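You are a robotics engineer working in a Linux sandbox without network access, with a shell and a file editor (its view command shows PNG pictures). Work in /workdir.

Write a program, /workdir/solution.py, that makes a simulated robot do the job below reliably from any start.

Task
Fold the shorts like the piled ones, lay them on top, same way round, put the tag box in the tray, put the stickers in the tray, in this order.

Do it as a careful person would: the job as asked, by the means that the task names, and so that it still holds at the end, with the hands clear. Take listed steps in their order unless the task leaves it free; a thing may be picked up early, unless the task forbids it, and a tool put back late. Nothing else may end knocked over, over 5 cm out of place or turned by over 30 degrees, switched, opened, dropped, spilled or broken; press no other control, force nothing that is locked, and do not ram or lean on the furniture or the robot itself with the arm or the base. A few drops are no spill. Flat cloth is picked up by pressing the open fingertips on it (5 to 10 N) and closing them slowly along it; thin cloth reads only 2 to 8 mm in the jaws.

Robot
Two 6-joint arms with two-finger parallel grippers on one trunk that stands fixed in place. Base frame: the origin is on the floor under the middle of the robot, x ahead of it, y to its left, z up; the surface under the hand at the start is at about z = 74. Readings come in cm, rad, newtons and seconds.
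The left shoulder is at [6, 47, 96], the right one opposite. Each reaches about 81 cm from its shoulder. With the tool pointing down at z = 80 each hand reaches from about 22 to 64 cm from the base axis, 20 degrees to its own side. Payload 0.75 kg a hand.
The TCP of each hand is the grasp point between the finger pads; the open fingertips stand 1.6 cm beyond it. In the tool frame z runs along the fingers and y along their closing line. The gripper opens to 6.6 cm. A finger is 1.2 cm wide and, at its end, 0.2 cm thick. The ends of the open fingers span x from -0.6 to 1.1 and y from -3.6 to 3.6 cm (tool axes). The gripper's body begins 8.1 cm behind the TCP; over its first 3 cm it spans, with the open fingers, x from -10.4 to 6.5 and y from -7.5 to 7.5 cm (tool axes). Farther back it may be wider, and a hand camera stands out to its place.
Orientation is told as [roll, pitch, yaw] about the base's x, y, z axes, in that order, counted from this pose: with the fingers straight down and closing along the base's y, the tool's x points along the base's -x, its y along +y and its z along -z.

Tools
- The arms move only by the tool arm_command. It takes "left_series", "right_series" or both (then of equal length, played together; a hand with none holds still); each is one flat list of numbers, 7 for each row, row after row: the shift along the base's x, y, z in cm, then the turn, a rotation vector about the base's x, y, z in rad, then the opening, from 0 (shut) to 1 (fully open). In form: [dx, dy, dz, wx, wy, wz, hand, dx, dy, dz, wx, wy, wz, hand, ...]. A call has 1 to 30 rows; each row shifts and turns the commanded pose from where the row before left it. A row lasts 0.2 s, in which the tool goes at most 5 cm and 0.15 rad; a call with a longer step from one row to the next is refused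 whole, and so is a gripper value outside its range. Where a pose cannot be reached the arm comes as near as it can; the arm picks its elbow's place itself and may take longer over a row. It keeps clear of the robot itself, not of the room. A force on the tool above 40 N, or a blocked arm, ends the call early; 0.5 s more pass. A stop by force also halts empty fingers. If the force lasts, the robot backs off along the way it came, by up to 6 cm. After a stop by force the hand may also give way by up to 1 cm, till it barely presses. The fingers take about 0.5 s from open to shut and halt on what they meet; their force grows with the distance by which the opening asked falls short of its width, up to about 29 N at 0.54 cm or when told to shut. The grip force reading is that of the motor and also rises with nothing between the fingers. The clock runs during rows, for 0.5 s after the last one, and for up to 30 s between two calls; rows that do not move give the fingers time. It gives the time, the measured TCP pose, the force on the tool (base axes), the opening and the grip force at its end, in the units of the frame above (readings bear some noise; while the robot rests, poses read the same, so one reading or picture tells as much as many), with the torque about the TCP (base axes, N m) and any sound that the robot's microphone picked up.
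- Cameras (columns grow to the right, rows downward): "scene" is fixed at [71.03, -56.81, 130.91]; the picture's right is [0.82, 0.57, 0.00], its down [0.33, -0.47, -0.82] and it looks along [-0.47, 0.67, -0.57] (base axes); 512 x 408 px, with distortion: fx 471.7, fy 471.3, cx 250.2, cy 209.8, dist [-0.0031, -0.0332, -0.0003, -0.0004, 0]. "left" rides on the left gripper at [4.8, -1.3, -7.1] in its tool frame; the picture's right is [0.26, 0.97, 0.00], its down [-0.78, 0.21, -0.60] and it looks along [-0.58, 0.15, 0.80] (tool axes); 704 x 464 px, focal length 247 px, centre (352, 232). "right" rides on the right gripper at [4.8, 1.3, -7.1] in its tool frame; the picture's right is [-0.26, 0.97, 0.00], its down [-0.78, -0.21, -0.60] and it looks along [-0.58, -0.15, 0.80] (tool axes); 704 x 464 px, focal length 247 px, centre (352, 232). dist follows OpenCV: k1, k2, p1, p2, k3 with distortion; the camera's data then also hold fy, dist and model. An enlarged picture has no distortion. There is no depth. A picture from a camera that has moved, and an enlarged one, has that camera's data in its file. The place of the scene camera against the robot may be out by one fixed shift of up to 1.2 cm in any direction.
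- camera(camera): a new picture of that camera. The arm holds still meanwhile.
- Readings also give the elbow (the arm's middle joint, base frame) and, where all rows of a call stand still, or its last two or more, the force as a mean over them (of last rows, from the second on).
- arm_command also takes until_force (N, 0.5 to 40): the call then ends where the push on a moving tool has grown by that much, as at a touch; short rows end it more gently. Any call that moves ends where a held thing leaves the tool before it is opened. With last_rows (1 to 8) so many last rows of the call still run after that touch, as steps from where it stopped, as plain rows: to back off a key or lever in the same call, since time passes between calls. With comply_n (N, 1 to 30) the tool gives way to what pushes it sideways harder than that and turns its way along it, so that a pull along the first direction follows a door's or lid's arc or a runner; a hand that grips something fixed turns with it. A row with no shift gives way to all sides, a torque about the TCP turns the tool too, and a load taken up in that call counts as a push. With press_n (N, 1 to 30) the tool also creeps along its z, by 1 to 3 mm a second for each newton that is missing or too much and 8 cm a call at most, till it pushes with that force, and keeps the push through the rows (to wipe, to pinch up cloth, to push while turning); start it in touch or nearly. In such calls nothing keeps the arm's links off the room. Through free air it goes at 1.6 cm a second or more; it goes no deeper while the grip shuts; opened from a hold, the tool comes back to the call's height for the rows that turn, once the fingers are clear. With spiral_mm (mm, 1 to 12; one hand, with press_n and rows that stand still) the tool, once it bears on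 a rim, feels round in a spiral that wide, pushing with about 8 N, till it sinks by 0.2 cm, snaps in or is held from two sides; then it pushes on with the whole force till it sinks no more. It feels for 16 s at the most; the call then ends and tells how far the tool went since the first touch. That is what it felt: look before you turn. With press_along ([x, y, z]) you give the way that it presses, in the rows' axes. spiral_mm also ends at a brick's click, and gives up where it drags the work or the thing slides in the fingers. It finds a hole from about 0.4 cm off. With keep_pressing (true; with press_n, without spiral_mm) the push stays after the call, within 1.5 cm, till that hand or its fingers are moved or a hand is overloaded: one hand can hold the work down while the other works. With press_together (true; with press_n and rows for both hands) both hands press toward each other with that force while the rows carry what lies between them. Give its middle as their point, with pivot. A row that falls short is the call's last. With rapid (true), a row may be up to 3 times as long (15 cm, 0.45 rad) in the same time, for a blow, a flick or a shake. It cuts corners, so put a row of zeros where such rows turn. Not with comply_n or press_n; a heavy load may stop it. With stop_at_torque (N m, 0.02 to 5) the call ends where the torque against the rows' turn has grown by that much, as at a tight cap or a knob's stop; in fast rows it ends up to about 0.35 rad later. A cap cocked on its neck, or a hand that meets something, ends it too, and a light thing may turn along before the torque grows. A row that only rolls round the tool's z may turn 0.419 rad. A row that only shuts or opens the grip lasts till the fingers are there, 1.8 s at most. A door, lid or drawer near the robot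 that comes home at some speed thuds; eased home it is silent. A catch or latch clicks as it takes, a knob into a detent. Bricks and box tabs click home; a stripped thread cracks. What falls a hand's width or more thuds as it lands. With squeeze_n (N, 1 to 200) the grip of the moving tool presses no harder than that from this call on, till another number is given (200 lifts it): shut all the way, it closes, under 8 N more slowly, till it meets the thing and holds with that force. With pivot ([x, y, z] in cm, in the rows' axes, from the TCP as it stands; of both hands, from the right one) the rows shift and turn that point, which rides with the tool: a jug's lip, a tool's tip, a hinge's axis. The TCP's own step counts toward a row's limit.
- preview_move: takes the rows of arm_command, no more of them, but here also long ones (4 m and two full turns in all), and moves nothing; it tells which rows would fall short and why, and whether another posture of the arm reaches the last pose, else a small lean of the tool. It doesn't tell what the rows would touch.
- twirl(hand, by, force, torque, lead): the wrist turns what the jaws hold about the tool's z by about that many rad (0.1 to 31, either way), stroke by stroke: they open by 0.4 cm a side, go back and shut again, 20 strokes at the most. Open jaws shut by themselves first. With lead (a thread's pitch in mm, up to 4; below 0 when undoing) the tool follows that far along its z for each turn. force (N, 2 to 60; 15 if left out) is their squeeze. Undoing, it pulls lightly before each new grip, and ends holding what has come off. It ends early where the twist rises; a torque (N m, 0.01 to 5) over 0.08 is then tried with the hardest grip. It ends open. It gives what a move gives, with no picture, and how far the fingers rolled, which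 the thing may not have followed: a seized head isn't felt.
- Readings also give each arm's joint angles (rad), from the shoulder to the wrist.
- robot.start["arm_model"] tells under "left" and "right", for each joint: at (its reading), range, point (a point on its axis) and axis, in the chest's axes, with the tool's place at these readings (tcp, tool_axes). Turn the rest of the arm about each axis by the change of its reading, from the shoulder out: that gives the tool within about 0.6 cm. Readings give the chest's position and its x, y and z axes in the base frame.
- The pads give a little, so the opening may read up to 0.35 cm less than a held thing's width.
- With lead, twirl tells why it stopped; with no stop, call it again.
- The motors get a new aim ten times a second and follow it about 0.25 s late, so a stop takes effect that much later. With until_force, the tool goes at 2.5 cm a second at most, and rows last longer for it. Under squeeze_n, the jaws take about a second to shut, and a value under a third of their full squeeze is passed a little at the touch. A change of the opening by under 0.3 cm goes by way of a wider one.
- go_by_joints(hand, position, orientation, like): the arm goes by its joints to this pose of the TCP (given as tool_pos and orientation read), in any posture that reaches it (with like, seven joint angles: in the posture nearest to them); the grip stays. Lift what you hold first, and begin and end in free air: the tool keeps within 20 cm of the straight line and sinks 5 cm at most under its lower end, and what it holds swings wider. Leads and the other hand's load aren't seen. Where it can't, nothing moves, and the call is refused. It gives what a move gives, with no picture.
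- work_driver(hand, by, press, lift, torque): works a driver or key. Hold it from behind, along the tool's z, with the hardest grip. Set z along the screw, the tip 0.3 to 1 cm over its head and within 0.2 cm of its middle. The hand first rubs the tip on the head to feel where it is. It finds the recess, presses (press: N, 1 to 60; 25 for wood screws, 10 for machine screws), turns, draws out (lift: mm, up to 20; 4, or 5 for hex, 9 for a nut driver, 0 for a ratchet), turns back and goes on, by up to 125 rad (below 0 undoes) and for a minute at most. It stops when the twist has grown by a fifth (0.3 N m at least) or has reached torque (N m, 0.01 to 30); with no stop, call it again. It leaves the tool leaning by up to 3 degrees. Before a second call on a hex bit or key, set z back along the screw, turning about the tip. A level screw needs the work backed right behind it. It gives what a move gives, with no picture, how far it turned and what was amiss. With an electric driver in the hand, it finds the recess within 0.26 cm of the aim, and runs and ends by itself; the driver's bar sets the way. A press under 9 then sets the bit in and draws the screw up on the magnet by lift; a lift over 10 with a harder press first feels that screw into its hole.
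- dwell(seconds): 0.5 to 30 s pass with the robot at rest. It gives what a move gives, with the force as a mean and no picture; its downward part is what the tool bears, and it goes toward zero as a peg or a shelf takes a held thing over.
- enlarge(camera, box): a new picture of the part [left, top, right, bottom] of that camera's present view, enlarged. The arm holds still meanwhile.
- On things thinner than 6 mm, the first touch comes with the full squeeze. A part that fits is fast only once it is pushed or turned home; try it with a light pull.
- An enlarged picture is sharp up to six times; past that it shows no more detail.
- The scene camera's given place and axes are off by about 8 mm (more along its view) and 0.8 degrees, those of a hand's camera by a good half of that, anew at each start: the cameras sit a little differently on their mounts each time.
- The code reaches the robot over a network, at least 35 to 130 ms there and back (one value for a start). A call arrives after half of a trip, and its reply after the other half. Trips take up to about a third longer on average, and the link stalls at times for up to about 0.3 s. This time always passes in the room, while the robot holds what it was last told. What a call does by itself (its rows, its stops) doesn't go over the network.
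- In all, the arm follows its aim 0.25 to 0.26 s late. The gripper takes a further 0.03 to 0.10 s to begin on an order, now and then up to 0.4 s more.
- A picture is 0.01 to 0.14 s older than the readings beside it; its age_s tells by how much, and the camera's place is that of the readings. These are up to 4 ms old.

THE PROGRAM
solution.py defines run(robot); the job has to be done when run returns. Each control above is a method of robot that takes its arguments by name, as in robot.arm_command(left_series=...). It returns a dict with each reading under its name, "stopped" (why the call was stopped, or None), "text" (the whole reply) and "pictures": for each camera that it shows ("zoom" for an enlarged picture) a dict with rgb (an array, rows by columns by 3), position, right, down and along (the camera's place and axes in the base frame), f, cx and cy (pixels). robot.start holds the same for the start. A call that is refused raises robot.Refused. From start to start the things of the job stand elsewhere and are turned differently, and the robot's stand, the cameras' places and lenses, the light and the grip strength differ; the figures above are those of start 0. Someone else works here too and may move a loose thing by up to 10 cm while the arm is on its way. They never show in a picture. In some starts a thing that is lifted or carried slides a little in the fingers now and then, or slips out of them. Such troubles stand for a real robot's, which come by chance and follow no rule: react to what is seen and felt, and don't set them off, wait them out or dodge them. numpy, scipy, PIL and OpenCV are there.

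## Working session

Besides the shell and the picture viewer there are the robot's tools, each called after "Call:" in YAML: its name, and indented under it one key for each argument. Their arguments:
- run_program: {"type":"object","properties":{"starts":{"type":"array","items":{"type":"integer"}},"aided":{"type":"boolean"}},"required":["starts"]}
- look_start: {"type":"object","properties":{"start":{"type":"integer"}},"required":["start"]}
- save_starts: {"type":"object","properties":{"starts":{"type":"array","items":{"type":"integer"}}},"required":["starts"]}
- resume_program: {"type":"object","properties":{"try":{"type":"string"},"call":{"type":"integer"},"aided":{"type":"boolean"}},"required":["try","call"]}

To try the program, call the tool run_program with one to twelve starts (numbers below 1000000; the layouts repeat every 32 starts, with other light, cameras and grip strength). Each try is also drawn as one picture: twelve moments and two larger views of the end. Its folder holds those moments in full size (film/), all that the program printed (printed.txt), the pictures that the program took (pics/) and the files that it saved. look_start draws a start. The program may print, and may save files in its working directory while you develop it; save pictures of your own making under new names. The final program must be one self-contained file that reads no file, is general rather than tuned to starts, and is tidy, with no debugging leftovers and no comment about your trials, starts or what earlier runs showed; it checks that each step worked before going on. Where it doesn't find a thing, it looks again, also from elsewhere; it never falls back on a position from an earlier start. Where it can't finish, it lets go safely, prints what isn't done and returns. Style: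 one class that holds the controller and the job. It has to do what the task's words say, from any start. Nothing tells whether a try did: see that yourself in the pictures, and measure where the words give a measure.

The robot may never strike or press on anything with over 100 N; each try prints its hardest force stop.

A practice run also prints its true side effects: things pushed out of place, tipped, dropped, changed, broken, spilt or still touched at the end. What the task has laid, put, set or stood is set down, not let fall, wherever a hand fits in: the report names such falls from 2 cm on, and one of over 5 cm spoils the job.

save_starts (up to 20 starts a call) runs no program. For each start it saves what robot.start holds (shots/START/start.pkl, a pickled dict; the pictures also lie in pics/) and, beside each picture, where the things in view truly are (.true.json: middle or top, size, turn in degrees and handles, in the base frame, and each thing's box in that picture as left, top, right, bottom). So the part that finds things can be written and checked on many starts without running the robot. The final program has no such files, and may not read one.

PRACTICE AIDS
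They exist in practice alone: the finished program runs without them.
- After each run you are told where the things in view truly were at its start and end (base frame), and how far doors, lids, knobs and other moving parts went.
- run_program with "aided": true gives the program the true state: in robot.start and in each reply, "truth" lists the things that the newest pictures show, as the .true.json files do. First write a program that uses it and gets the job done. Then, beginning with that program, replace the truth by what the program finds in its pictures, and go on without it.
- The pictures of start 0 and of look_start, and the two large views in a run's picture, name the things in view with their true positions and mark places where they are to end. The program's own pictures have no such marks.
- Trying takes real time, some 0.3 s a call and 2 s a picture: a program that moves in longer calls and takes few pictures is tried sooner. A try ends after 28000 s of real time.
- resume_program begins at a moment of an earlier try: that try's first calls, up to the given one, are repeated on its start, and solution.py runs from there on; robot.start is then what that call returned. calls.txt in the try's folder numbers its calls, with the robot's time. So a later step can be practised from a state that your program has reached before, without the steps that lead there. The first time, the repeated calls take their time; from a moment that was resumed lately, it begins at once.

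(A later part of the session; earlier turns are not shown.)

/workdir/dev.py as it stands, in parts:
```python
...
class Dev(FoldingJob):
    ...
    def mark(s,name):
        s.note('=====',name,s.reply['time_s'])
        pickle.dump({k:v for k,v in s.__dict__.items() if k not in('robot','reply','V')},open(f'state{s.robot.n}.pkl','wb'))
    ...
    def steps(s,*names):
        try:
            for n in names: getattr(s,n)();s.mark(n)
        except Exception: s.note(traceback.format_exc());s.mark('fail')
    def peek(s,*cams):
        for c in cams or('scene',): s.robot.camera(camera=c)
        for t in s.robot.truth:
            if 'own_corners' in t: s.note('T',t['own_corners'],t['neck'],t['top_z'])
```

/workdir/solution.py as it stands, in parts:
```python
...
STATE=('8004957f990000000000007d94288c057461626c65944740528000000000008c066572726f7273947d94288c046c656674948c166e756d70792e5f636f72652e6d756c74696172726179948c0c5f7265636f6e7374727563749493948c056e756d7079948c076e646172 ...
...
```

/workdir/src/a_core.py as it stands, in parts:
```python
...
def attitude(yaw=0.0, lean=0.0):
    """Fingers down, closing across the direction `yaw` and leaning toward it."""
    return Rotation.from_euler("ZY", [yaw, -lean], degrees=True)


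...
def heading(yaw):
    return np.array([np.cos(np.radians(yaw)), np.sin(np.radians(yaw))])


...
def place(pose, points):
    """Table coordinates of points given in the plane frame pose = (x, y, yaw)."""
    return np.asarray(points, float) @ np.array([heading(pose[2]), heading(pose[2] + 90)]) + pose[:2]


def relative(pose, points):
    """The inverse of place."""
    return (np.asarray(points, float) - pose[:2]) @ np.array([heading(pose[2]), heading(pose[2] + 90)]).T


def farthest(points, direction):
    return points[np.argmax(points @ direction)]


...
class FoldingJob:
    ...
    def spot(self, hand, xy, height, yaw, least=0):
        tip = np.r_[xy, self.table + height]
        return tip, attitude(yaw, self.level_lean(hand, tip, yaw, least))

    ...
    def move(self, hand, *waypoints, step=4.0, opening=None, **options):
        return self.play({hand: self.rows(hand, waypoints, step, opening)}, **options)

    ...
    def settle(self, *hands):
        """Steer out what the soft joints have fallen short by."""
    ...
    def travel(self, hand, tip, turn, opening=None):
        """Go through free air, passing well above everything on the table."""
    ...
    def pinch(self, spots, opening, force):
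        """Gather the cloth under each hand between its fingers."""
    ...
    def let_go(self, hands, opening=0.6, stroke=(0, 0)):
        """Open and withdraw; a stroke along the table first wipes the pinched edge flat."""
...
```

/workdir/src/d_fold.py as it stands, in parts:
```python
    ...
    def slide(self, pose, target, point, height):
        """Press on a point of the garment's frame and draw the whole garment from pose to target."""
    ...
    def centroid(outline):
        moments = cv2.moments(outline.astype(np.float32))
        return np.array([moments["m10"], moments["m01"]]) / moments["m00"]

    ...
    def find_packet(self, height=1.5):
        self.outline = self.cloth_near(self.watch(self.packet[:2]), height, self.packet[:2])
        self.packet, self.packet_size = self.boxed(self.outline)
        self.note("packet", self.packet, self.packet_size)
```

```bash
cd /workdir && cat src/d_fold.py src/e_stack.py src/z_end.py; cat dev.py mk2.py x3.py x4.py
```

```text
    # ------------------------------------------------------------------ folding

    def slide(self, pose, target, point, height):
        """Press on a point of the garment's frame and draw the whole garment from pose to target."""
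        ends = [np.r_[place(frame, point), self.table + height] for frame in (pose, target)]
        outward = self.outward("right", max(ends, key=lambda tip: self.distance("right", tip)))
        yaws = outward + np.array([-0.5, 0.5]) * wrap(target[2] - pose[2])
        lean = max(self.level_lean("right", tip, yaw) for tip, yaw in zip(ends, yaws))
        self.touch_down({"right": (ends[0], attitude(yaws[0], lean))}, 1, 4)
        wanted = self.pose("right")[0] + ends[1] - ends[0]
        for _ in range(3):
            lacking = (wanted - self.pose("right")[0]) * [1, 1, 0]
            if np.linalg.norm(lacking) < 0.3:
                break
            self.move("right", (self.goal["right"][0] + lacking, attitude(yaws[1], lean)), step=1.5,
                      press_n=4, press_along=[0, 0, -1])
        self.let_go(["right"], 1)

    def swing_over(self, end, end_yaw, rise, bulge=(0, 0)):
        """Carry the pinched corner over in a low arc and lay it down."""
        start, turn = self.goal["right"]
        end, end_turn = self.spot("right", end, 2, end_yaw)
        swing = (end_turn * turn.inv()).as_rotvec()
        way = [(start + (end - start) * (1 - np.cos(angle)) / 2 + np.r_[bulge, rise] * np.sin(angle),
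                Rotation.from_rotvec(swing * angle / np.pi) * turn) for angle in np.linspace(0, np.pi, 21)[1:]]
        self.move("right", *way, step=3)
        self.settle("right")

    def bring_waist_near(self):
        corner = [self.length - 2.5, self.waist_width - 1.2]
        target = self.lie.copy()
        while self.distance("right", place(target, corner)) > 70.5:
            target[0] -= 0.5
        if target[0] < self.lie[0] - 0.6:
            self.slide(self.lie, target, [0.56 * self.length, 0], 0.4)
            centre = place(target, [0.6 * self.length, 0])
            outline = self.cloth_near(self.watch(centre), 0.5, centre)
            self.lie = self.register(self.shape, outline[outline[:, 0] > self.first_lie[0] + 2], target)[0]
            self.note("near", target, self.lie)

    def fold_waist(self):
        corner = place(self.lie, [self.length - 2.5, self.waist_width - 1.2])
        yaw = self.P.get("byaw", 25)
        self.pinch({"right": self.spot("right", corner, 0.5, self.lie[2] + yaw)}, 0.65, 6)
        self.swing_over(place(self.lie, [self.length - 2, self.P.get("bv", 2) - self.waist_width]), self.lie[2] + self.P.get("bend", -yaw), self.P.get("brise", 13), (-2, 0))
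        self.let_go(["right"])
        self.find_right_half()

    def find_right_half(self):
        centre = place(self.lie, [0.55 * self.length, -5])
        self.outline = self.cloth_near(self.watch(centre), 0.5, centre)
        own = relative(self.lie, self.outline)
        lower = (own[:, 1] < -8) & ((own[:, 0] < self.length - 8) | (own[:, 1] > 5 - self.waist_width))
        if self.lie[0] < self.first_lie[0] - 1:
            lower &= self.outline[:, 0] > self.first_lie[0] + 2
        self.lie = self.register(self.shape, self.outline[lower], self.lie)[0]
        self.note("half", self.lie, place(self.lie, [[0, -self.hem_width], [self.length, -self.waist_width]]).ravel(), "A", farthest(self.outline, heading(self.lie[2] + 90)))

    def bring_hem_back(self):
        target = np.r_[max(self.first_lie[0], 27), self.first_lie[1] + 2, 0]
        if target[0] > self.lie[0] + 1.5:
            self.slide(self.lie, target, [0.7 * self.length, -8], 1)
            self.lie = target
            self.find_right_half()

    def fold_leg(self):
        tip = farthest(self.outline, heading(self.lie[2] + 90))
        edge = bearing(place(self.lie, [self.length, -self.waist_width]) - tip)
        end_edge = self.lie[2] + bearing([self.length, self.hem_width - self.waist_width])
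        corner = place(np.r_[tip, edge], self.P.get("aspot", [0.4, -2]))
        yaw = self.P.get("ayaw", 20)
        self.pinch({"right": self.spot("right", corner, 0.4, yaw)}, 0.65, 6)
        self.swing_over(place(self.lie, [2.5, 2 - self.hem_width]), edge + end_edge - yaw, self.P.get("arise", 10))
        self.let_go(["right"], stroke=3.5 * heading(self.lie[2] - 150))
        self.find_half()

    def find_half(self):
        centre = place(self.lie, self.half_shape.mean(0))
        self.outline = self.cloth_near(self.watch(centre), 1.2, centre)
        on_table = self.outline[:, 0] > (self.first_lie[0] + 2 if self.lie[0] < self.first_lie[0] - 1 else 0)
        self.lie, misses = self.register(self.half_shape, self.outline[on_table], self.lie)
        self.note("folded half", self.lie, np.percentile(misses, [0, 5, 50, 95, 100]))

    def tuck_spots(self, lie):
        line = self.length - self.P.get("fold", 27.5)
        edge = self.half_shape[np.abs(self.half_shape[:, 0] - line) < 1, 1].min()
        return {"left": self.spot("left", place(lie, [line, -self.P.get("lin", 5)]), 1, lie[2] - 90, 20),
                "right": self.spot("right", place(lie, [line, edge + self.P.get("rin", 5)]), 1, lie[2] + 90, 20)}

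    def bring_between_hands(self):
        target = np.r_[self.first_lie[0] + 2, min(self.first_lie[1] + self.hem_width - 2, 9), 0]
        while self.distance("left", place(target, [self.length - 27.5, -5])) > 66:
            target[0] -= 0.5
        self.slide(self.lie, target, self.centroid(self.half_shape), 1)
        self.lie = target
        self.find_half()

    @staticmethod
    def centroid(outline):
        moments = cv2.moments(outline.astype(np.float32))
        return np.array([moments["m10"], moments["m01"]]) / moments["m00"]

    def tuck_legs(self):
        spots = self.tuck_spots(self.lie)
        self.pinch(spots, self.P.get("topen", 1), 8)
        self.note("tuck widths", self.width("left"), self.width("right"))
        ahead = np.r_[heading(self.lie[2]), 0]
        end = max(self.first_lie[0] + 1, 28) - spots["left"][0][0]

        def carry(*way):
            self.play({hand: [(tip + shift * ahead + rise * UP, self.leaned(hand, tip + shift * ahead + rise * UP, turn), 0)
                              for shift, rise in way] for hand, (tip, turn) in spots.items()})

        carry(*np.linspace((0, 0), (end + 22, 25), 18)[1:])
        self.note("tuck widths", self.width("left"), self.width("right"))
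        self.peek()
        carry(*np.linspace((end + 22, 25), (end + 19, 18), 5)[1:], *np.linspace((end + 19, 18), (end, 1.5), 17)[1:])
        self.let_go(HANDS, 0.7)
        self.park("left")
        self.packet = np.r_[(spots["left"][0] + spots["right"][0] + 2 * (end + 14) * ahead)[:2] / 2, self.lie[2]]
        self.find_packet()

    def find_packet(self, height=1.5):
        self.outline = self.cloth_near(self.watch(self.packet[:2]), height, self.packet[:2])
        self.packet, self.packet_size = self.boxed(self.outline)
        self.note("packet", self.packet, self.packet_size)

    # ------------------------------------------------------------------ stacking

    def seat(self):
        """Where the packet's middle lies when its folded side is flush with the pile's."""
        return np.r_[place(self.pile, [0, (self.pile_size[1] - self.packet_size[1]) / 3]), self.pile[2]]

    def bring_beside_pile(self):
        target = np.r_[place(self.seat(), [0, self.packet_size[1] + 3]), self.pile[2]]
        self.slide(self.packet, target, relative(self.packet, self.centroid(self.outline)) - [1, 0], 2)
        self.packet = target
        self.find_packet()

    def draw_onto_pile(self):
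        point = [self.P.get("along", 11) - self.packet_size[0] / 2, self.P.get("inside", 7) - self.packet_size[1] / 2]
        yaw = self.P.get("dyaw", -90)
        self.pinch({"right": self.spot("right", place(self.packet, point), 1.5, self.packet[2] + yaw)}, self.P.get("dopen", 1), 8)
        start, turn = self.goal["right"]
        end, end_turn = self.spot("right", place(self.seat(), point), self.pile_height + 1.2, self.pile[2] + yaw)
        level = self.table + self.P.get("level", 10)
        at = lambda part: np.r_[(start + (end - start) * part)[:2], level]
        self.move("right", (at(0.03), turn), (at(0.45), turn), step=1.2)
        self.peek("left")
        self.move("right", (at(0.97), end_turn), (end, end_turn), step=1.2)
        self.settle("right")
        self.peek("left")
        self.let_go(["right"], 1)
        self.packet = self.seat()
        self.find_packet(self.pile_height + 1)



def run(robot):
    FoldingJob(robot).run()

import pickle,time,traceback
np.set_printoptions(precision=1,suppress=True,linewidth=200)
LOG=open('log.txt','w')
class Rec:
    def __init__(s,r): s.r=r;s.start=r.start;s.Refused=r.Refused;s.n=0;s.truth=r.start.get('truth',[])
    def __getattr__(s,k):
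        def f(**kw):
            s.n+=1;o=getattr(s.r,k)(**kw)
            if k=='camera': s.truth=o.get('truth',[])
            return o
        return f
class Dev(FoldingJob):
    def __init__(s,robot,state=None,n0=0):
        super().__init__(Rec(robot));s.V=[];s.robot.n=n0
        if state: s.__dict__.update(pickle.loads(bytes.fromhex(state)))
    def note(s,*a): print(f'[{s.robot.n}]',*[round(float(x),2) if isinstance(x,float) else x for x in a],file=LOG,flush=True)
    def mark(s,name):
        s.note('=====',name,s.reply['time_s'])
        pickle.dump({k:v for k,v in s.__dict__.items() if k not in('robot','reply','V')},open(f'state{s.robot.n}.pkl','wb'))
    def play(s,tracks,**kw):
        r=super().play(tracks,**kw);q=s.reply
        extra=[l for l in q['text'].split('\n') if not l.startswith(('left_','right_','chest','time_s','right joints','left joints'))]
        for h in tracks: s.note('  .',h[0],'tip',s.pose(h)[0],'goal',s.goal[h][0],'F',q[h+'_contact_force'],'w',q[h+'_gripper_width'],kw.get('press_n',''),q['stopped'] or '',*extra)
        if not r: s.note('STOP',q['stopped'],*extra)
        return r
    def snap(s,h,picture=None):
        v=super().snap(h,picture);s.V.append({k:x for k,x in v.items() if k not in('rgb','smooth','labels')});s.V[-1].update(n=s.robot.n,truth=s.robot.truth)
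        cv2.imwrite(f'v{s.robot.n:03d}_{h}.png',v['rgb'][...,::-1]);pickle.dump(s.V,open('views.pkl','wb'))
        for t in s.robot.truth:
            if 'own_corners' in t:
                m=(t['own_corners'],t['neck'],t['top_z'])
                if m!=getattr(s,'lastT',None): s.note('T',*m)
                s.lastT=m
        return v
    def calibrate(s,views):
        r=super().calibrate(views);s.note('cal',*r,[np.degrees(e[:6]) for e in s.errors.values()]);return r
    def steps(s,*names):
        try:
            for n in names: getattr(s,n)();s.mark(n)
        except Exception: s.note(traceback.format_exc());s.mark('fail')
    def peek(s,*cams):
        for c in cams or('scene',): s.robot.camera(camera=c)
        for t in s.robot.truth:
            if 'own_corners' in t: s.note('T',t['own_corners'],t['neck'],t['top_z'])
# mk2.py experiment.py [try call]
import sys,pickle,glob
K={tuple(pickle.load(open(f,'rb'))['pictures']['scene']['position'].round(2).tolist()):int(f.split('/')[1]) for f in glob.glob('shots/*/start.pkl')}
s=''.join(open(f).read() for f in sorted(glob.glob('src/[a-y]_*.py')))+open('dev.py').read()
s+=f"KEYS={K}\ndef which(robot):\n    p=robot.start['pictures']['scene']['position']\n    return KEYS[min(KEYS,key=lambda k:np.linalg.norm(p-k))]\n"
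s+=f"STATE={(open(f'runs/{sys.argv[2]}/state{sys.argv[3]}.pkl','rb').read().hex(),int(sys.argv[3])) if len(sys.argv)>2 else ()}\n"
s+=open(sys.argv[1]).read()
compile(s,'solution.py','exec');open('solution.py','w').write(s)
def run(robot):
    j=Dev(robot);k=which(robot)
    j.P={0:{},2:{},1:dict(rin=7),28:dict(rin=3.5,lin=4),8:dict(brise=9),14:dict(rin=7,lin=6),26:dict(brise=17),10:dict(topen=0.7),12:dict(bv=4),6:dict(bend=10,topen=0.7)}[k]
    j.steps('survey','bring_waist_near','fold_waist','bring_hem_back','fold_leg','bring_between_hands','tuck_legs')
def run(robot):
    j=Dev(robot,*STATE);j.P={}
    j.travel('left',np.array([38,-8,98.]),attitude(-85,35),1)
    j.steps('bring_beside_pile','draw_onto_pile')
```

```bash
cd /workdir && ls runs/019_start8 runs/019_start8/* | head -100; cut -c1-220 runs/019_start8/log.txt; cat off.py last.py tile.py
```

```text
runs/019_start8/calls.txt
runs/019_start8/film.png
runs/019_start8/log.txt
runs/019_start8/printed.txt
runs/019_start8/solution.py
runs/019_start8/state155.pkl
runs/019_start8/state178.pkl
runs/019_start8/v149_right.png
runs/019_start8/v151_right.png
runs/019_start8/v153_right.png
runs/019_start8/v155_right.png
runs/019_start8/v172_right.png
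runs/019_start8/v174_right.png
runs/019_start8/v176_right.png
runs/019_start8/v178_right.png
runs/019_start8/views.pkl

runs/019_start8:
calls.txt
film
film.png
log.txt
pics
printed.txt
solution.py
state155.pkl
state178.pkl
v149_right.png
v151_right.png
v153_right.png
v155_right.png
v172_right.png
v174_right.png
v176_right.png
v178_right.png
views.pkl

runs/019_start8/film:
00_0s.png
01_17s.png
02_34s.png
03_57s.png
04_76s.png
05_92s.png
06_119s.png
07_149s.png
08_179s.png
09_216s.png
10_256s.png
11_291s.png

runs/019_start8/pics:
167_right.json
167_right.png
180_right.json
180_right.png
182_right.json
182_right.png
184_right.json
184_right.png
186_right.json
186_right.png
196_left.json
196_left.png
201_left.json
201_left.png
205_right.json
205_right.png
207_right.json
207_right.png
210_right.json
210_right.png
212_right.json
212_right.png
[139]   . l tip [38.  -8.3 96.6] goal [38. -8. 98.] F [-6.5, 9.1, -2.4] w 6.59  
[140]   . r tip [ 37.3 -18.3  77.8] goal [ 37.3 -18.1  78. ] F [2.2, 1.1, 2.6] w 6.59  
[141]   . r tip [ 37.3 -18.2  75.9] goal [ 37.3 -18.1  75.9] F [0.3, 0.9, 2.6] w 6.59 4 
[142]   . r tip [ 37.3 -18.2  75. ] goal [ 37.3 -18.1  75. ] F [1.3, 0.3, 5.3] w 6.59 4 
[143]   . r tip [ 37.3 -18.2  74.9] goal [ 37.3 -18.1  74.9] F [-0.2, -1.0, 8.0] w 6.59 4 
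[144]   . r tip [ 31.9 -46.8  74.9] goal [ 31.5 -47.2  74.9] F [5.7, 3.8, 7.9] w 6.59 4 
[145]   . r tip [ 31.7 -47.2  74.9] goal [ 31.2 -47.7  74.9] F [6.1, 3.4, 9.7] w 6.59 4 
[146]   . r tip [ 31.7 -47.2  74.9] goal [ 31.2 -47.7  74.9] F [6.1, 4.1, 9.3] w 6.59  
[147]   . r tip [ 30.5 -47.6  84. ] goal [ 31.2 -47.7  84.9] F [-0.6, -0.1, -4.1] w 6.59  
[148]   . r tip [ 35.3 -38.7 107.3] goal [ 35.5 -38.5 108. ] F [-5.2, -1.6, -4.5] w 0.0  
[149] T [[33.5, -60.1, 74.1], [39.0, -64.5, 74.2], [48.8, -51.5, 74.5], [46.2, -49.8, 76.5]] [46.6, -31.9, 75.0] 77.2
[150]   . r tip [ 35.4 -38.6 107.3] goal [ 35.5 -38.5 108. ] F [-3.0, -0.8, -1.0] w 6.59  
[152]   . r tip [ 21.6 -46.5 113.8] goal [ 21.5 -46.5 114. ] F [3.0, -0.7, 2.9] w 0.0  
[154]   . r tip [ 21.6 -46.4 113.8] goal [ 21.5 -46.5 114. ] F [1.6, 0.3, 2.3] w 6.59  
[155] packet [ 33.6 -48.    0. ] [29.  31.7]
[155] ===== bring_beside_pile 248.9
[156]   . r tip [ 30.1 -56.9  77.7] goal [ 30.1 -56.9  77.5] F [1.5, -0.6, 2.3] w 6.59  
[157]   . r tip [ 30.1 -56.9  75.6] goal [ 30.1 -56.9  75.6] F [0.4, -1.2, 4.0] w 6.59 8 
[158]   . r tip [ 30.2 -56.9  74.8] goal [ 30.1 -56.9  74.8] F [0.7, -1.2, 13.4] w 6.59 8 
[159]   . r tip [ 30.1 -56.9  74.8] goal [ 30.1 -56.9  74.8] F [1.5, -0.3, 10.2] w 6.59 8 
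[160]   . r tip [ 30.1 -56.9  74.9] goal [ 30.1 -56.9  74.9] F [0.5, -0.3, 12.0] w 0.74 8 
[161]   . r tip [ 30.1 -56.9  74.9] goal [ 30.1 -56.9  74.9] F [-0.4, -1.4, 12.9] w 0.74  
[162]   . r tip [ 30.8 -71.9  83.2] goal [ 31.1 -72.7  84. ] F [-4.5, 5.7, -1.3] w 0.67  
[163] T [[38.0, -64.4, 74.1], [43.6, -67.5, 74.1], [45.2, -66.6, 75.0], [43.9, -65.3, 76.9]] [43.0, -47.5, 75.1] 85.7
[164]   . r tip [ 32.4 -91.3  78. ] goal [ 32.3 -92.1  78.4] F [-4.6, 11.6, 7.1] w 0.64  
[165]   . r tip [ 32.5 -91.7  78. ] goal [ 32.3 -92.1  78.4] F [-4.5, 13.0, 4.9] w 0.64  
[166]   . r tip [ 32.5 -91.8  78.1] goal [ 32.3 -92.1  78.4] F [-2.5, 9.9, 3.2] w 0.61  
[167]   . r tip [ 32.1 -92.2  78.3] goal [ 32.3 -92.1  78.4] F [-4.3, 10.3, 1.2] w 0.61  
[168] T [[36.3, -70.7, 78.2], [37.8, -67.5, 77.4], [45.8, -81.4, 77.5], [44.2, -81.1, 79.5]] [38.5, -63.6, 78.3] 81.7
[169]   . r tip [ 31.5 -92.7  78.3] goal [ 32.3 -92.1  78.4] F [-1.1, 2.1, 0.7] w 6.56  
[170]   . r tip [ 31.5 -92.6  86.7] goal [ 32.3 -92.1  88.4] F [0.9, -1.3, -4.1] w 6.56  
[171]   . r tip [ 37.1 -74.4 107.1] goal [ 37.3 -73.  108. ] F [0.7, -0.7, -4.2] w 0.0  
[172] T [[36.3, -70.7, 78.2], [37.8, -67.5, 77.4], [45.8, -81.3, 77.4], [44.2, -80.9, 79.5]] [38.5, -63.5, 78.3] 82.0
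[173]   . r tip [ 37.1 -74.4 107.4] goal [ 37.3 -73.  108. ] F [3.5, -2.0, -1.7] w 6.59  
[175]   . r tip [ 22.9 -81.9 114.2] goal [ 23.3 -81.  114. ] F [-3.3, 8.4, -7.4] w 0.0  
[177]   . r tip [ 22.9 -82.  114.3] goal [ 23.3 -81.  114. ] F [0.4, -2.5, 1.7] w 6.59  
[178] packet [ 32.2 -79.6  -9.7] [32.7 33.5]
[178] ===== draw_onto_pile 290.4
import pickle,glob,cv2,numpy as np,json,sys
np.set_printoptions(precision=2,suppress=True,linewidth=170)
exec(''.join(open(f).read() for f in sorted(glob.glob('/workdir/src/[a-y]_*.py'))))
class Rb:
    def __init__(s,k): s.start=pickle.load(open(f'/workdir/shots/{k%32}/start.pkl','rb'))
from tile import tile
def loadrun(name,n=None):
    k=int(name.split('start')[1]);j=FoldingJob(Rb(k));d=f'/workdir/runs/{name}/'
    S=sorted(glob.glob(d+'state*.pkl'),key=lambda f:int(f.split('state')[1][:-4]))
    j.__dict__.update(pickle.load(open(S[-1] if n is None else d+f'state{n}.pkl','rb')));j.note=print
    j.V=pickle.load(open(d+'views.pkl','rb'));j.dir=d;return j
def getview(j,v):
    s=v['sensitivity'];w=j.snap(v['hand'],dict(v,rgb=cv2.imread(j.dir+f"v{v['n']:03d}_{v['hand']}.png")[...,::-1].copy()));w['sensitivity']=s;return w
def ortho(j,views,c,size=(60,60),h=1,s=7,label=''):
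    X,Y=np.meshgrid(c[0]+size[0]/2-np.arange(int(size[0]*s))/s,c[1]+size[1]/2-np.arange(int(size[1]*s))/s,indexing='ij')
    out=np.zeros(X.shape+(3,),np.uint8);done=np.zeros(X.shape,bool)
    for v in views:
        v=getview(j,v) if 'rgb' not in v else v;uv=np.clip(j.project(v,np.stack([X,Y,X*0+74+h],-1)),-9,9999).astype(np.float32)
        im=cv2.remap(v['rgb'],uv,None,cv2.INTER_CUBIC);ok=cv2.remap(cv2.erode(cv2.morphologyEx((v['labels']>0).astype(np.uint8),cv2.MORPH_CLOSE,np.ones((9,9))),np.ones((7,7))),uv,None,cv2.INTER_NEAREST)>0
        out[ok&~done]=im[ok&~done];done|=ok
    out=out[...,::-1].copy();cv2.putText(out,label,(3,14),0,0.5,(0,255,255),1)
    return out,lambda P:np.int32(np.c_[(c[1]+size[1]/2-np.array(P)[:,1])*s,(c[0]+size[0]/2-np.array(P)[:,0])*s])
def shortsT(v): return ([t for t in v['truth'] if 'own_corners' in t] or [None])[0]
from off import *
ims=[]
for d in sorted(glob.glob(f'runs/{sys.argv[1]}*')):
    j=loadrun(d[5:])
    if not hasattr(j,'outline'): continue
    T=shortsT(j.V[-1]);c=(j.outline.max(0)+j.outline.min(0))/2
    im,px=ortho(j,[j.V[i] for i in(-2,-1,-4,-3)],c,(int(sys.argv[2]),int(sys.argv[3])),float(sys.argv[4]),8,d[5:]);ims.append(im)
    if T:
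        for p,col in zip(px(T['own_corners']+[T['neck']]),[(0,255,0),(255,0,0),(255,0,0),(0,255,0),(0,255,255)]): cv2.circle(im,tuple(p),3,col,-1)
tile(ims,'view/t.png',min(len(ims),4),ims[0].shape[1])
import sys,cv2,numpy as np,os
def tile(files,out,cols=3,w=620):
    ims=[]
    for f in files:
        im=cv2.imread(f) if isinstance(f,str) else f
        if isinstance(f,str) and ("_left" in f or "_right" in f): im=im[::-1,::-1].copy()
        im=cv2.resize(im,(w,int(im.shape[0]*w/im.shape[1])),interpolation=cv2.INTER_AREA)
        if isinstance(f,str): cv2.putText(im,'/'.join(f.split('/')[1:2]+f.split('/')[-1:]),(4,14),0,0.45,(0,255,255),1)
        ims.append(im)
    h=max(i.shape[0] for i in ims)
    ims=[np.pad(i,((0,h-i.shape[0]),(0,0),(0,0))) for i in ims]
    while len(ims)%cols: ims.append(ims[0]*0)
    cv2.imwrite(out,np.vstack([np.hstack(ims[i:i+cols]) for i in range(0,len(ims),cols)]))
if __name__=='__main__':
    tile(sys.argv[3:],'view/t.png',int(sys.argv[1]),int(sys.argv[2]))
```

```bash
cd /workdir && R=runs/019_start8; python3 tile.py 3 620 $R/v153_right.png $R/pics/196_left.png $R/pics/201_left.png $R/v172_right.png $R/v176_right.png $R/film/11_291s.png
```

```text
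(no output)
```

View /workdir/view/t.png

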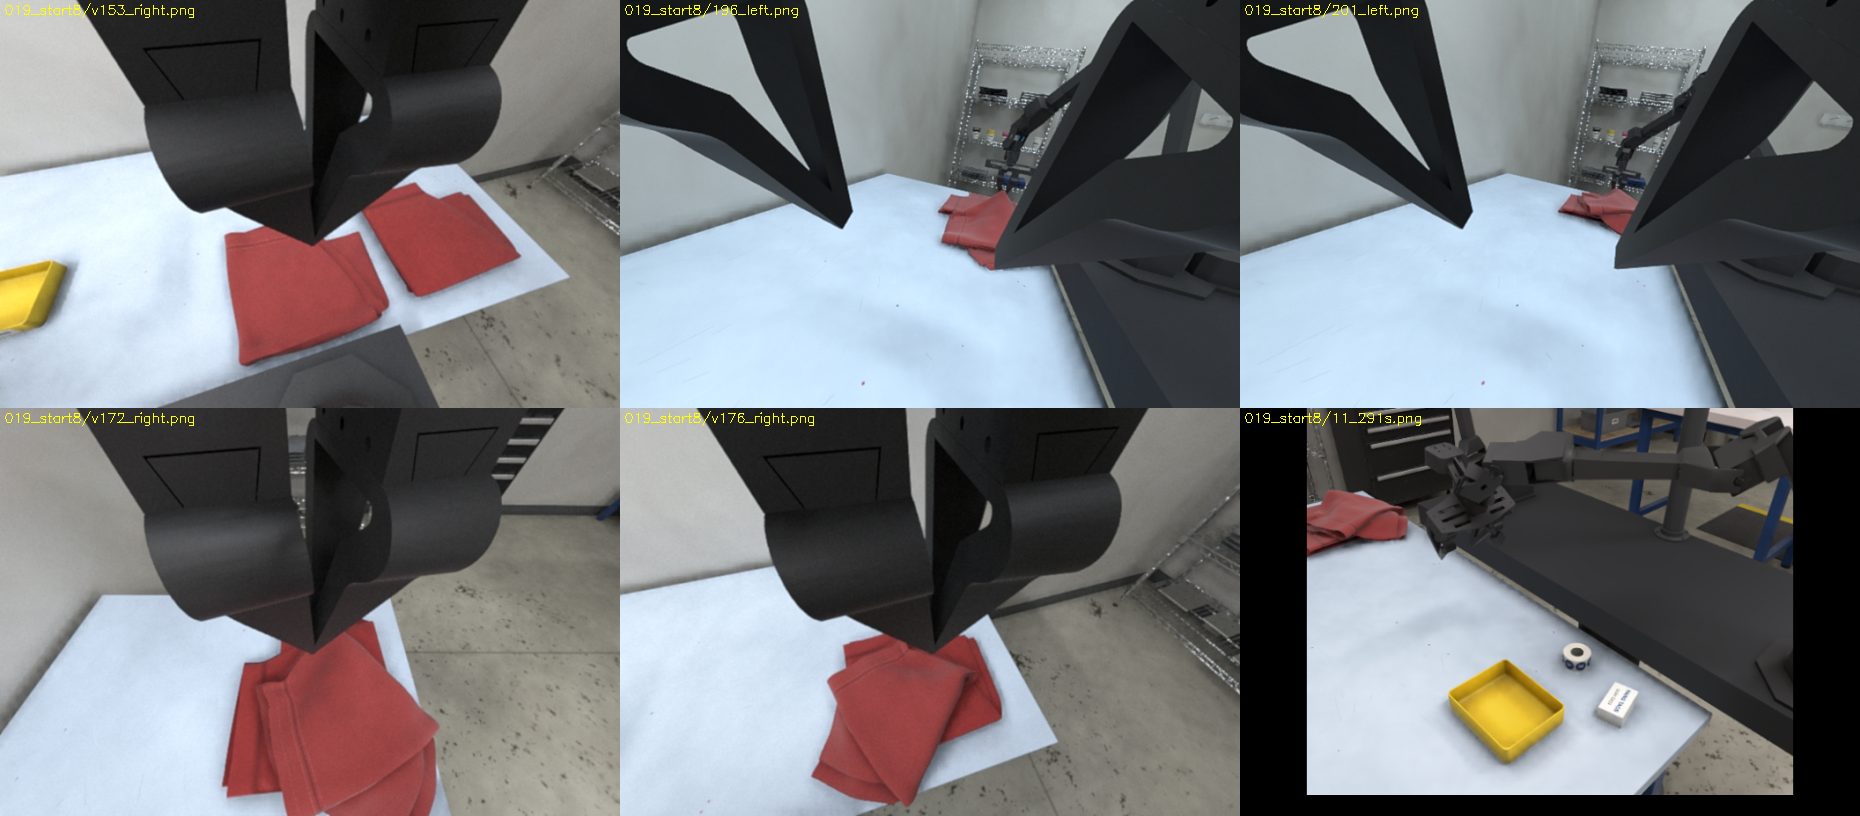

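View /workdir/start0/pics/000_scene.png

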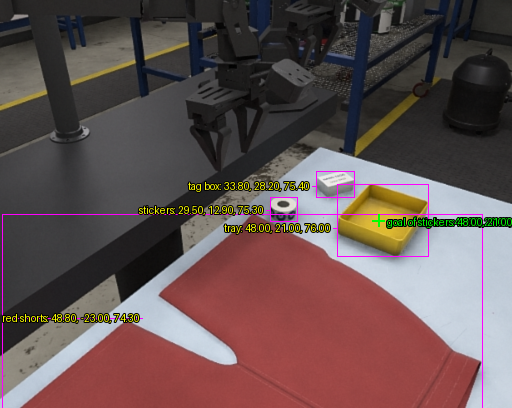

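```bash
cd /workdir && cat > src/e_stack.py <<'EOF'
    # ------------------------------------------------------------------ stacking

    def seat(self):
        """Where the packet's middle lies when its folded side is flush with the pile's."""
        return np.r_[place(self.pile, [0, (self.pile_size[1] - self.packet_size[1]) / 3]), self.pile[2]]

    def bring_beside_pile(self):
        target = np.r_[place(self.seat(), [self.P.get("ahead", 26), self.packet_size[1] + 2]), self.pile[2]]
        self.slide(self.packet, target, relative(self.packet, self.centroid(self.outline)) - [1, 0], 1.2)
        self.packet = target
        self.find_packet()

    def draw_onto_pile(self):
        own = relative(self.packet, self.outline)
        point = farthest(own, heading(-135)) + self.P.get("inside", [2.5, 3.5])
        yaw = self.P.get("dyaw", 90)
        self.pinch({"right": self.spot("right", place(self.packet, point), 1.2, self.packet[2] + yaw)}, self.P.get("dopen", 0.8), 8)
        start, turn = self.goal["right"]
        end, end_turn = self.spot("right", place(self.seat(), point), self.pile_height + 1.2, self.pile[2] + yaw)
        level = self.table + self.P.get("level", 6.5)
        at = lambda part: np.r_[(start + (end - start) * part)[:2], level]
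        self.move("right", (at(0.03), turn), (at(0.3), turn), step=1.2)
        self.peek("left")
        self.move("right", (at(0.65), turn), step=1.2)
        self.peek("left")
        self.move("right", (at(0.9), end_turn), (end, end_turn), step=1.2)
        self.settle("right")
        self.peek("left")
        self.let_go(["right"], 0.8)
        self.peek("left")
        self.packet = self.seat()
        self.find_packet(self.pile_height + 1)

EOF
python3 - <<'EOF'
s=open('/workdir/dev.py').read()
s=s.replace("""        for c in cams or('scene',): s.robot.camera(camera=c)
""","""        for c in cams or('scene',):
            v=s.robot.camera(camera=c)['pictures'][c]
            if c=='left':
                q=np.array([v['right'],v['down'],v['along']])@(np.r_[s.pile[:2]+[8,10],77]-v['position']);u=v['f']*q[:2]/q[2]+[v['cx'],v['cy']]
                z=s.robot.enlarge(camera=c,box=[int(x) for x in(u[0]-110,u[1]-70,u[0]+110,u[1]+70)])['pictures']['zoom']['rgb'];cv2.imwrite(f'z{s.robot.n:03d}.png',z[::-1,::-1,::-1])
""")
open('/workdir/dev.py','w').write(s)
EOF
cat > x4.py <<'EOF'
def run(robot):
    j=Dev(robot,*STATE);j.P={}
    j.steps('bring_beside_pile')
    j.travel('left',np.array([33,-14,112.]),attitude(-88,50),0)
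    j.steps('draw_onto_pile')
EOF
python3 mk2.py x4.py 018_start8 138
```

```text
(no output)
```

Call:
resume_program:
  try: "018_start8"
  call: 138
  aided: true

```text
start 8: the program ran to its end; ended at 285 s after 44 calls; force stops 0; side effects: none; picture: runs/020_start8/film.png
truly, at the start (base frame, cm): red shorts middle [43.8, -33.0, 74.3], its own corners (two of the hem, then the upper outer ends) [[20.0, -1.3, 74.6], [20.0, -64.7, 74.6], [68.0, -52.8, 74.7], [67.9, -13.5, 75.1]], the middle of its top edge [68.0, -33.0, 74.2], 100% lying open; tag box middle [28.0, 23.1, 75.4], turned 15.0 degrees; order tray top [43.0, 11.0, 74.4], turned -90.0 degrees; stickers middle [24.3, 9.8, 75.3], turned -157.0 degrees; tray middle [43.0, 11.0, 76.0], turned -90.0 degrees
truly, at the end (base frame, cm): red shorts middle [32.4, -80.9, 78.2], its own corners (two of the hem, then the upper outer ends) [[36.7, -88.7, 78.2], [41.6, -97.1, 77.4], [49.0, -86.2, 77.5], [46.7, -84.6, 79.5]], the middle of its top edge [47.0, -66.6, 78.4], 32% lying open; tag box middle [28.0, 23.1, 75.4], turned 15.0 degrees; order tray top [43.0, 11.0, 74.4], turned -90.0 degrees; stickers middle [24.3, 9.8, 75.3], turned -157.0 degrees; folded red shorts middle [35.3, -82.9, 76.4], turned -86.0 degrees; folded red shorts middle [34.7, -84.0, 74.8], turned -89.0 degrees; tray middle [43.0, 11.0, 76.0], turned -90.0 degrees
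```

```bash
cd /workdir && R=runs/020_start8; python3 tile.py 3 620 $R/z*.png $(ls $R/v*_right.png | tail -4 | sed -n '1p;3p'); cut -c1-150 $R/log.txt | tail -32
```

```text
[145]   . r tip [ 57.5 -46.9  74.9] goal [ 57.9 -47.9  74.9] F [-9.2, 2.2, 7.6] w 6.59  
[146]   . r tip [ 56.9 -47.7  82.7] goal [ 57.9 -47.9  84.9] F [0.7, -0.8, -4.3] w 6.59  
[147]   . r tip [ 61.6 -38.1 105.7] goal [ 61.6 -38.1 108. ] F [7.3, 1.4, 1.4] w 0.0  
[148] T [[59.4, -59.8, 74.1], [65.0, -64.2, 74.2], [74.6, -51.1, 74.5], [72.0, -49.5, 76.5]] [72.3, -31.6, 75.1] 77.2
[149]   . r tip [ 61.6 -38.1 106.1] goal [ 61.6 -38.1 108. ] F [-1.6, -0.5, -3.9] w 6.59  
[151]   . r tip [ 48.  -45.9 113. ] goal [ 47.6 -46.1 114. ] F [11.0, 0.4, 5.4] w 0.0  
[153]   . r tip [ 47.9 -46.1 113. ] goal [ 47.6 -46.1 114. ] F [5.3, -0.2, 0.6] w 6.59  
[154] packet [ 59.4 -47.8   3.4] [28.7 31.2]
[154] ===== bring_beside_pile 244.3
[155]   . l tip [ 33.5 -14.2 110.3] goal [ 33. -14. 112.] F [-4.0, 7.1, -1.8] w 0.0  
[156]   . r tip [ 49.7 -58.6  77.3] goal [ 50.  -58.7  77.2] F [2.0, -0.3, 2.9] w 5.28  
[157]   . r tip [ 49.9 -58.6  74.6] goal [ 50.  -58.7  74.6] F [-1.3, -0.4, 12.4] w 5.28 8 
[158]   . r tip [ 49.9 -58.6  74.6] goal [ 50.  -58.7  74.6] F [-4.2, 0.7, 10.9] w 5.28 8 
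[159]   . r tip [ 49.9 -58.5  74.7] goal [ 50.  -58.7  74.7] F [-1.6, 0.6, 11.6] w 0.96 8 
[160]   . r tip [ 49.9 -58.5  74.7] goal [ 50.  -58.7  74.7] F [-0.9, 1.8, 11.1] w 0.96  
[161]   . r tip [ 42.6 -68.3  79.1] goal [ 42.7 -69.2  80.5] F [8.4, -3.5, -2.9] w 0.93  
[163] T [[51.5, -67.1, 74.5], [55.5, -74.0, 74.2], [65.6, -62.0, 74.6], [63.1, -60.3, 76.5]] [63.3, -42.5, 75.2] 81.5
[164]   . r tip [ 34.2 -80.4  79.9] goal [ 34.3 -81.4  80.5] F [-5.0, 7.1, 1.1] w 0.93  
[166] T [[44.8, -75.6, 78.2], [49.2, -84.4, 77.3], [56.2, -73.8, 74.4], [54.7, -72.1, 76.3]] [54.7, -54.1, 74.9] 82.2
[167]   . r tip [ 27.1 -92.3  78.1] goal [ 25.8 -93.6  78.4] F [-1.8, 14.3, 9.2] w 0.9  
[168]   . r tip [ 26.  -93.5  78.2] goal [ 25.8 -93.6  78.4] F [-2.6, 11.1, 3.5] w 0.9  
[170] T [[36.5, -88.8, 78.2], [41.1, -96.9, 77.5], [49.0, -86.2, 77.5], [46.7, -84.7, 79.6]] [47.0, -66.7, 78.5] 80.8
[171]   . r tip [ 24.6 -94.2  78.2] goal [ 25.8 -93.6  78.4] F [-2.7, 5.9, 2.0] w 5.25  
[172]   . r tip [ 24.5 -93.9  86.2] goal [ 25.8 -93.6  88.4] F [-0.4, 0.0, -4.6] w 5.25  
[174] T [[36.7, -88.7, 78.2], [41.6, -97.1, 77.4], [49.0, -86.2, 77.5], [46.7, -84.6, 79.5]] [47.0, -66.6, 78.4] 80.8
[175]   . r tip [ 36.1 -74.  106.6] goal [ 37.3 -72.8 108. ] F [1.0, -1.2, -4.5] w 0.0  
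[176] T [[36.7, -88.7, 78.2], [41.6, -97.1, 77.4], [49.0, -86.2, 77.5], [46.7, -84.6, 79.5]] [47.0, -66.6, 78.4] 80.8
[177]   . r tip [ 36.1 -74.  106.8] goal [ 37.3 -72.8 108. ] F [3.7, -2.7, -0.8] w 6.59  
[179]   . r tip [ 22.1 -81.7 113.5] goal [ 23.3 -80.8 114. ] F [-2.9, 7.1, -6.5] w 0.0  
[181]   . r tip [ 22.1 -81.7 113.6] goal [ 23.3 -80.8 114. ] F [-1.8, 2.9, -2.2] w 6.59  
[182] packet [ 34.9 -82.5   4.4] [29.1 30.3]
[182] ===== draw_onto_pile 285.4
```

View /workdir/view/t.png

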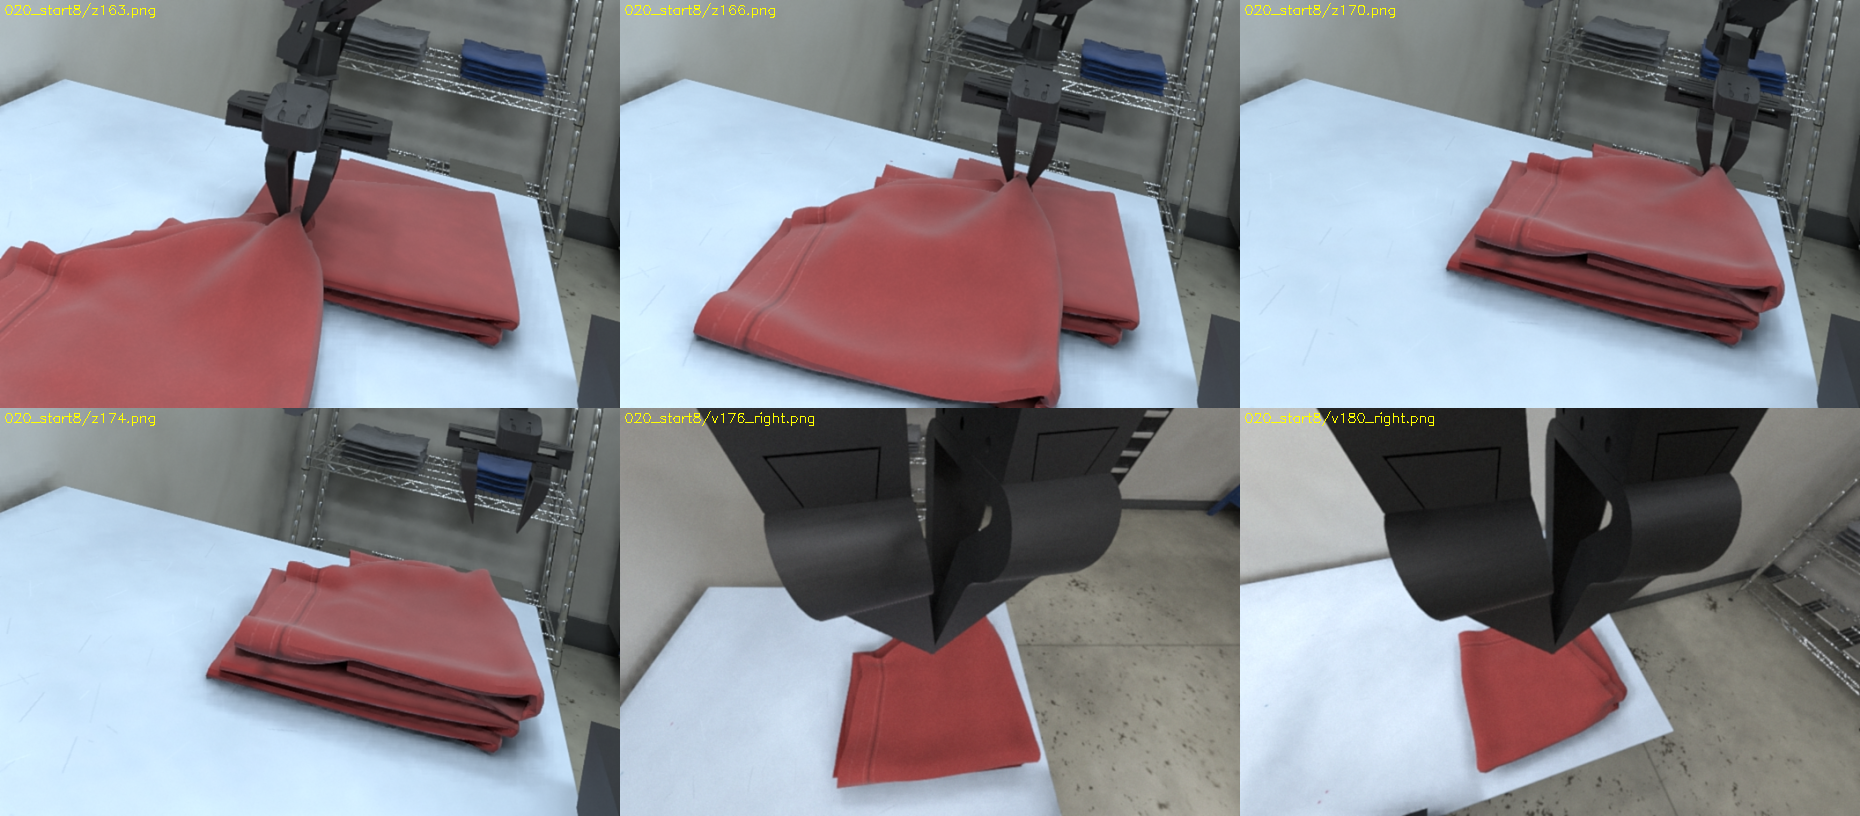

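```bash
cd /workdir && cat > x4.py <<'EOF'
def run(robot):
    j=Dev(robot,*STATE);j.P=dict(dyaw=-45,inside=[3,3.5])
    j.steps('bring_beside_pile')
    j.travel('left',np.array([33,-14,112.]),attitude(-88,50),0)
    j.steps('draw_onto_pile')
    j.slide(j.packet,j.packet+[2,0,0],[-1,1],4.4)
    j.peek('left')
    j.slide(j.packet,j.packet+[0,-1.5,0],[-8,1],4.4)
    j.peek('left')
    j.find_packet(4.2);j.mark('end')
EOF
python3 mk2.py x4.py 018_start8 138
```

```text
(no output)
```

Call:
resume_program:
  try: "018_start8"
  call: 138
  aided: true

```text
start 8: the program ran to its end; ended at 326 s after 78 calls; force stops 0; side effects: none; picture: runs/021_start8/film.png
truly, at the start (base frame, cm): red shorts middle [43.8, -33.0, 74.3], its own corners (two of the hem, then the upper outer ends) [[20.0, -1.3, 74.6], [20.0, -64.7, 74.6], [68.0, -52.8, 74.7], [67.9, -13.5, 75.1]], the middle of its top edge [68.0, -33.0, 74.2], 100% lying open; tag box middle [28.0, 23.1, 75.4], turned 15.0 degrees; order tray top [43.0, 11.0, 74.4], turned -90.0 degrees; stickers middle [24.3, 9.8, 75.3], turned -157.0 degrees; tray middle [43.0, 11.0, 76.0], turned -90.0 degrees
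truly, at the end (base frame, cm): red shorts middle [33.7, -81.3, 78.4], its own corners (two of the hem, then the upper outer ends) [[38.8, -85.0, 78.2], [40.5, -88.1, 77.3], [49.7, -88.0, 77.3], [48.2, -87.1, 79.5]], the middle of its top edge [48.9, -68.6, 78.5], 28% lying open; tag box middle [28.0, 23.1, 75.4], turned 15.0 degrees; order tray top [43.0, 11.0, 74.4], turned -90.0 degrees; stickers middle [24.3, 9.8, 75.3], turned -157.0 degrees; folded red shorts middle [35.3, -82.9, 76.4], turned -86.0 degrees; folded red shorts middle [34.7, -84.0, 74.8], turned -89.0 degrees; tray middle [43.0, 11.0, 76.0], turned -90.0 degrees
```

```bash
cd /workdir && R=runs/021_start8; python3 tile.py 3 620 $(ls $R/z*.png | tail -4) $(ls $R/v*_right.png | tail -4 | sed -n '1p;3p'); cut -c1-150 $R/log.txt | tail -38
```

```text
[174]   . r tip [ 24.6 -95.   78.2] goal [ 26.5 -93.9  78.4] F [-3.5, 7.5, 4.3] w 5.22  
[175]   . r tip [ 24.5 -94.6  86.2] goal [ 26.5 -93.9  88.4] F [0.6, -0.8, -4.4] w 5.25  
[177] T [[38.9, -85.0, 78.1], [40.4, -88.2, 77.3], [49.7, -88.0, 77.4], [47.2, -87.6, 79.3]] [48.8, -69.1, 79.1] 80.9
[178]   . r tip [ 35.6 -73.8 106.8] goal [ 37.3 -72.8 108. ] F [-0.1, -0.3, -3.6] w 0.0  
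[179] T [[38.9, -85.0, 78.1], [40.4, -88.2, 77.3], [49.7, -88.0, 77.4], [47.2, -87.6, 79.3]] [48.8, -69.1, 79.1] 80.9
[180]   . r tip [ 35.6 -73.7 107. ] goal [ 37.3 -72.8 108. ] F [0.1, 0.2, -3.9] w 6.59  
[182]   . r tip [ 21.6 -82.  113.7] goal [ 23.3 -80.8 114. ] F [-4.2, 7.9, -6.3] w 0.0  
[184]   . r tip [ 21.6 -82.  113.7] goal [ 23.3 -80.8 114. ] F [1.2, -2.1, 2.3] w 6.59  
[185] packet [ 35.5 -82.2   1.7] [28.6 29.4]
[185] ===== draw_onto_pile 289.6
[186]   . r tip [ 32.5 -82.6  80.5] goal [ 34.4 -81.2  80.4] F [-0.1, -1.7, 1.7] w 6.59  
[187]   . r tip [ 34.1 -81.3  80.3] goal [ 34.4 -81.2  80.4] F [0.5, 0.2, 2.0] w 6.59  
[188]   . r tip [ 34.2 -81.2  80.2] goal [ 34.4 -81.2  80.4] F [-1.9, 2.4, 1.9] w 6.59  
[189]   . r tip [ 34.3 -81.4  78.5] goal [ 34.4 -81.2  78.5] F [-0.3, 0.2, 4.9] w 6.56 4 
[190]   . r tip [ 34.4 -81.4  78.4] goal [ 34.4 -81.2  78.4] F [-0.3, 0.3, 6.4] w 6.59 4 
[191]   . r tip [ 34.4 -81.4  78.4] goal [ 34.4 -81.2  78.4] F [-0.4, 0.3, 6.2] w 6.56 4 
[192]   . r tip [ 35.3 -81.7  78.2] goal [ 36.4 -81.2  78.2] F [-11.0, 6.3, 9.9] w 6.59 4 
[193]   . r tip [ 36.1 -81.6  78.3] goal [ 37.5 -80.9  78.3] F [-11.8, 6.0, 8.8] w 6.59 4 
[194]   . r tip [ 36.4 -81.5  78.3] goal [ 37.8 -80.7  78.3] F [-9.5, 4.5, 7.0] w 6.59 4 
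[195]   . r tip [ 36.4 -81.5  78.3] goal [ 37.8 -80.7  78.3] F [-10.0, 4.7, 6.3] w 6.59  
[196]   . r tip [ 37.5 -80.2  86.6] goal [ 37.8 -80.7  88.3] F [0.6, -0.1, -4.4] w 6.59  
[198] T [[38.8, -85.0, 78.2], [40.5, -88.1, 77.3], [49.7, -88.0, 77.3], [48.1, -86.9, 79.5]] [49.0, -68.5, 78.2] 81.1
[199]   . r tip [ 27.5 -81.5  80.7] goal [ 27.4 -81.4  80.4] F [0.2, -0.6, 2.6] w 6.59  
[200]   . r tip [ 27.5 -81.4  78.8] goal [ 27.4 -81.4  78.8] F [0.6, -1.0, 4.1] w 6.59 4 
[201]   . r tip [ 27.5 -81.4  78.3] goal [ 27.4 -81.4  78.3] F [0.7, -1.0, 7.0] w 6.59 4 
[202]   . r tip [ 27.5 -81.4  78.3] goal [ 27.4 -81.4  78.3] F [-0.7, 2.0, 7.5] w 6.59 4 
[203]   . r tip [ 27.7 -82.1  78.2] goal [ 27.4 -82.9  78.2] F [-5.0, 11.2, 10.3] w 6.56 4 
[204]   . r tip [ 27.7 -82.8  78.2] goal [ 27.3 -83.8  78.2] F [-4.0, 12.0, 7.9] w 6.56 4 
[205]   . r tip [ 27.7 -82.9  78.2] goal [ 27.3 -83.8  78.2] F [-2.9, 11.0, 7.7] w 6.56  
[206]   . r tip [ 27.  -83.3  86.8] goal [ 27.3 -83.8  88.2] F [0.9, -0.2, -4.1] w 6.59  
[208] T [[38.8, -85.0, 78.2], [40.5, -88.1, 77.3], [49.7, -88.0, 77.3], [48.2, -87.1, 79.5]] [48.9, -68.6, 78.5] 81.2
[209]   . r tip [ 37.5 -72.2 107.2] goal [ 37.5 -72.2 108. ] F [-5.4, 2.7, -4.9] w 0.0  
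[210] T [[38.8, -85.0, 78.2], [40.5, -88.1, 77.3], [49.7, -88.0, 77.3], [48.2, -87.1, 79.5]] [48.9, -68.6, 78.5] 81.2
[211]   . r tip [ 37.5 -72.1 107.3] goal [ 37.5 -72.2 108. ] F [-4.1, 2.1, -3.6] w 6.59  
[213]   . r tip [ 23.6 -80.2 113.5] goal [ 23.5 -80.2 114. ] F [-2.8, 7.6, -6.8] w 0.0  
[215]   . r tip [ 23.6 -80.2 113.5] goal [ 23.5 -80.2 114. ] F [1.6, -2.4, 1.0] w 6.59  
[216] packet [ 35.9 -82.1   2.9] [28.7 29.1]
[216] ===== end 325.4
```

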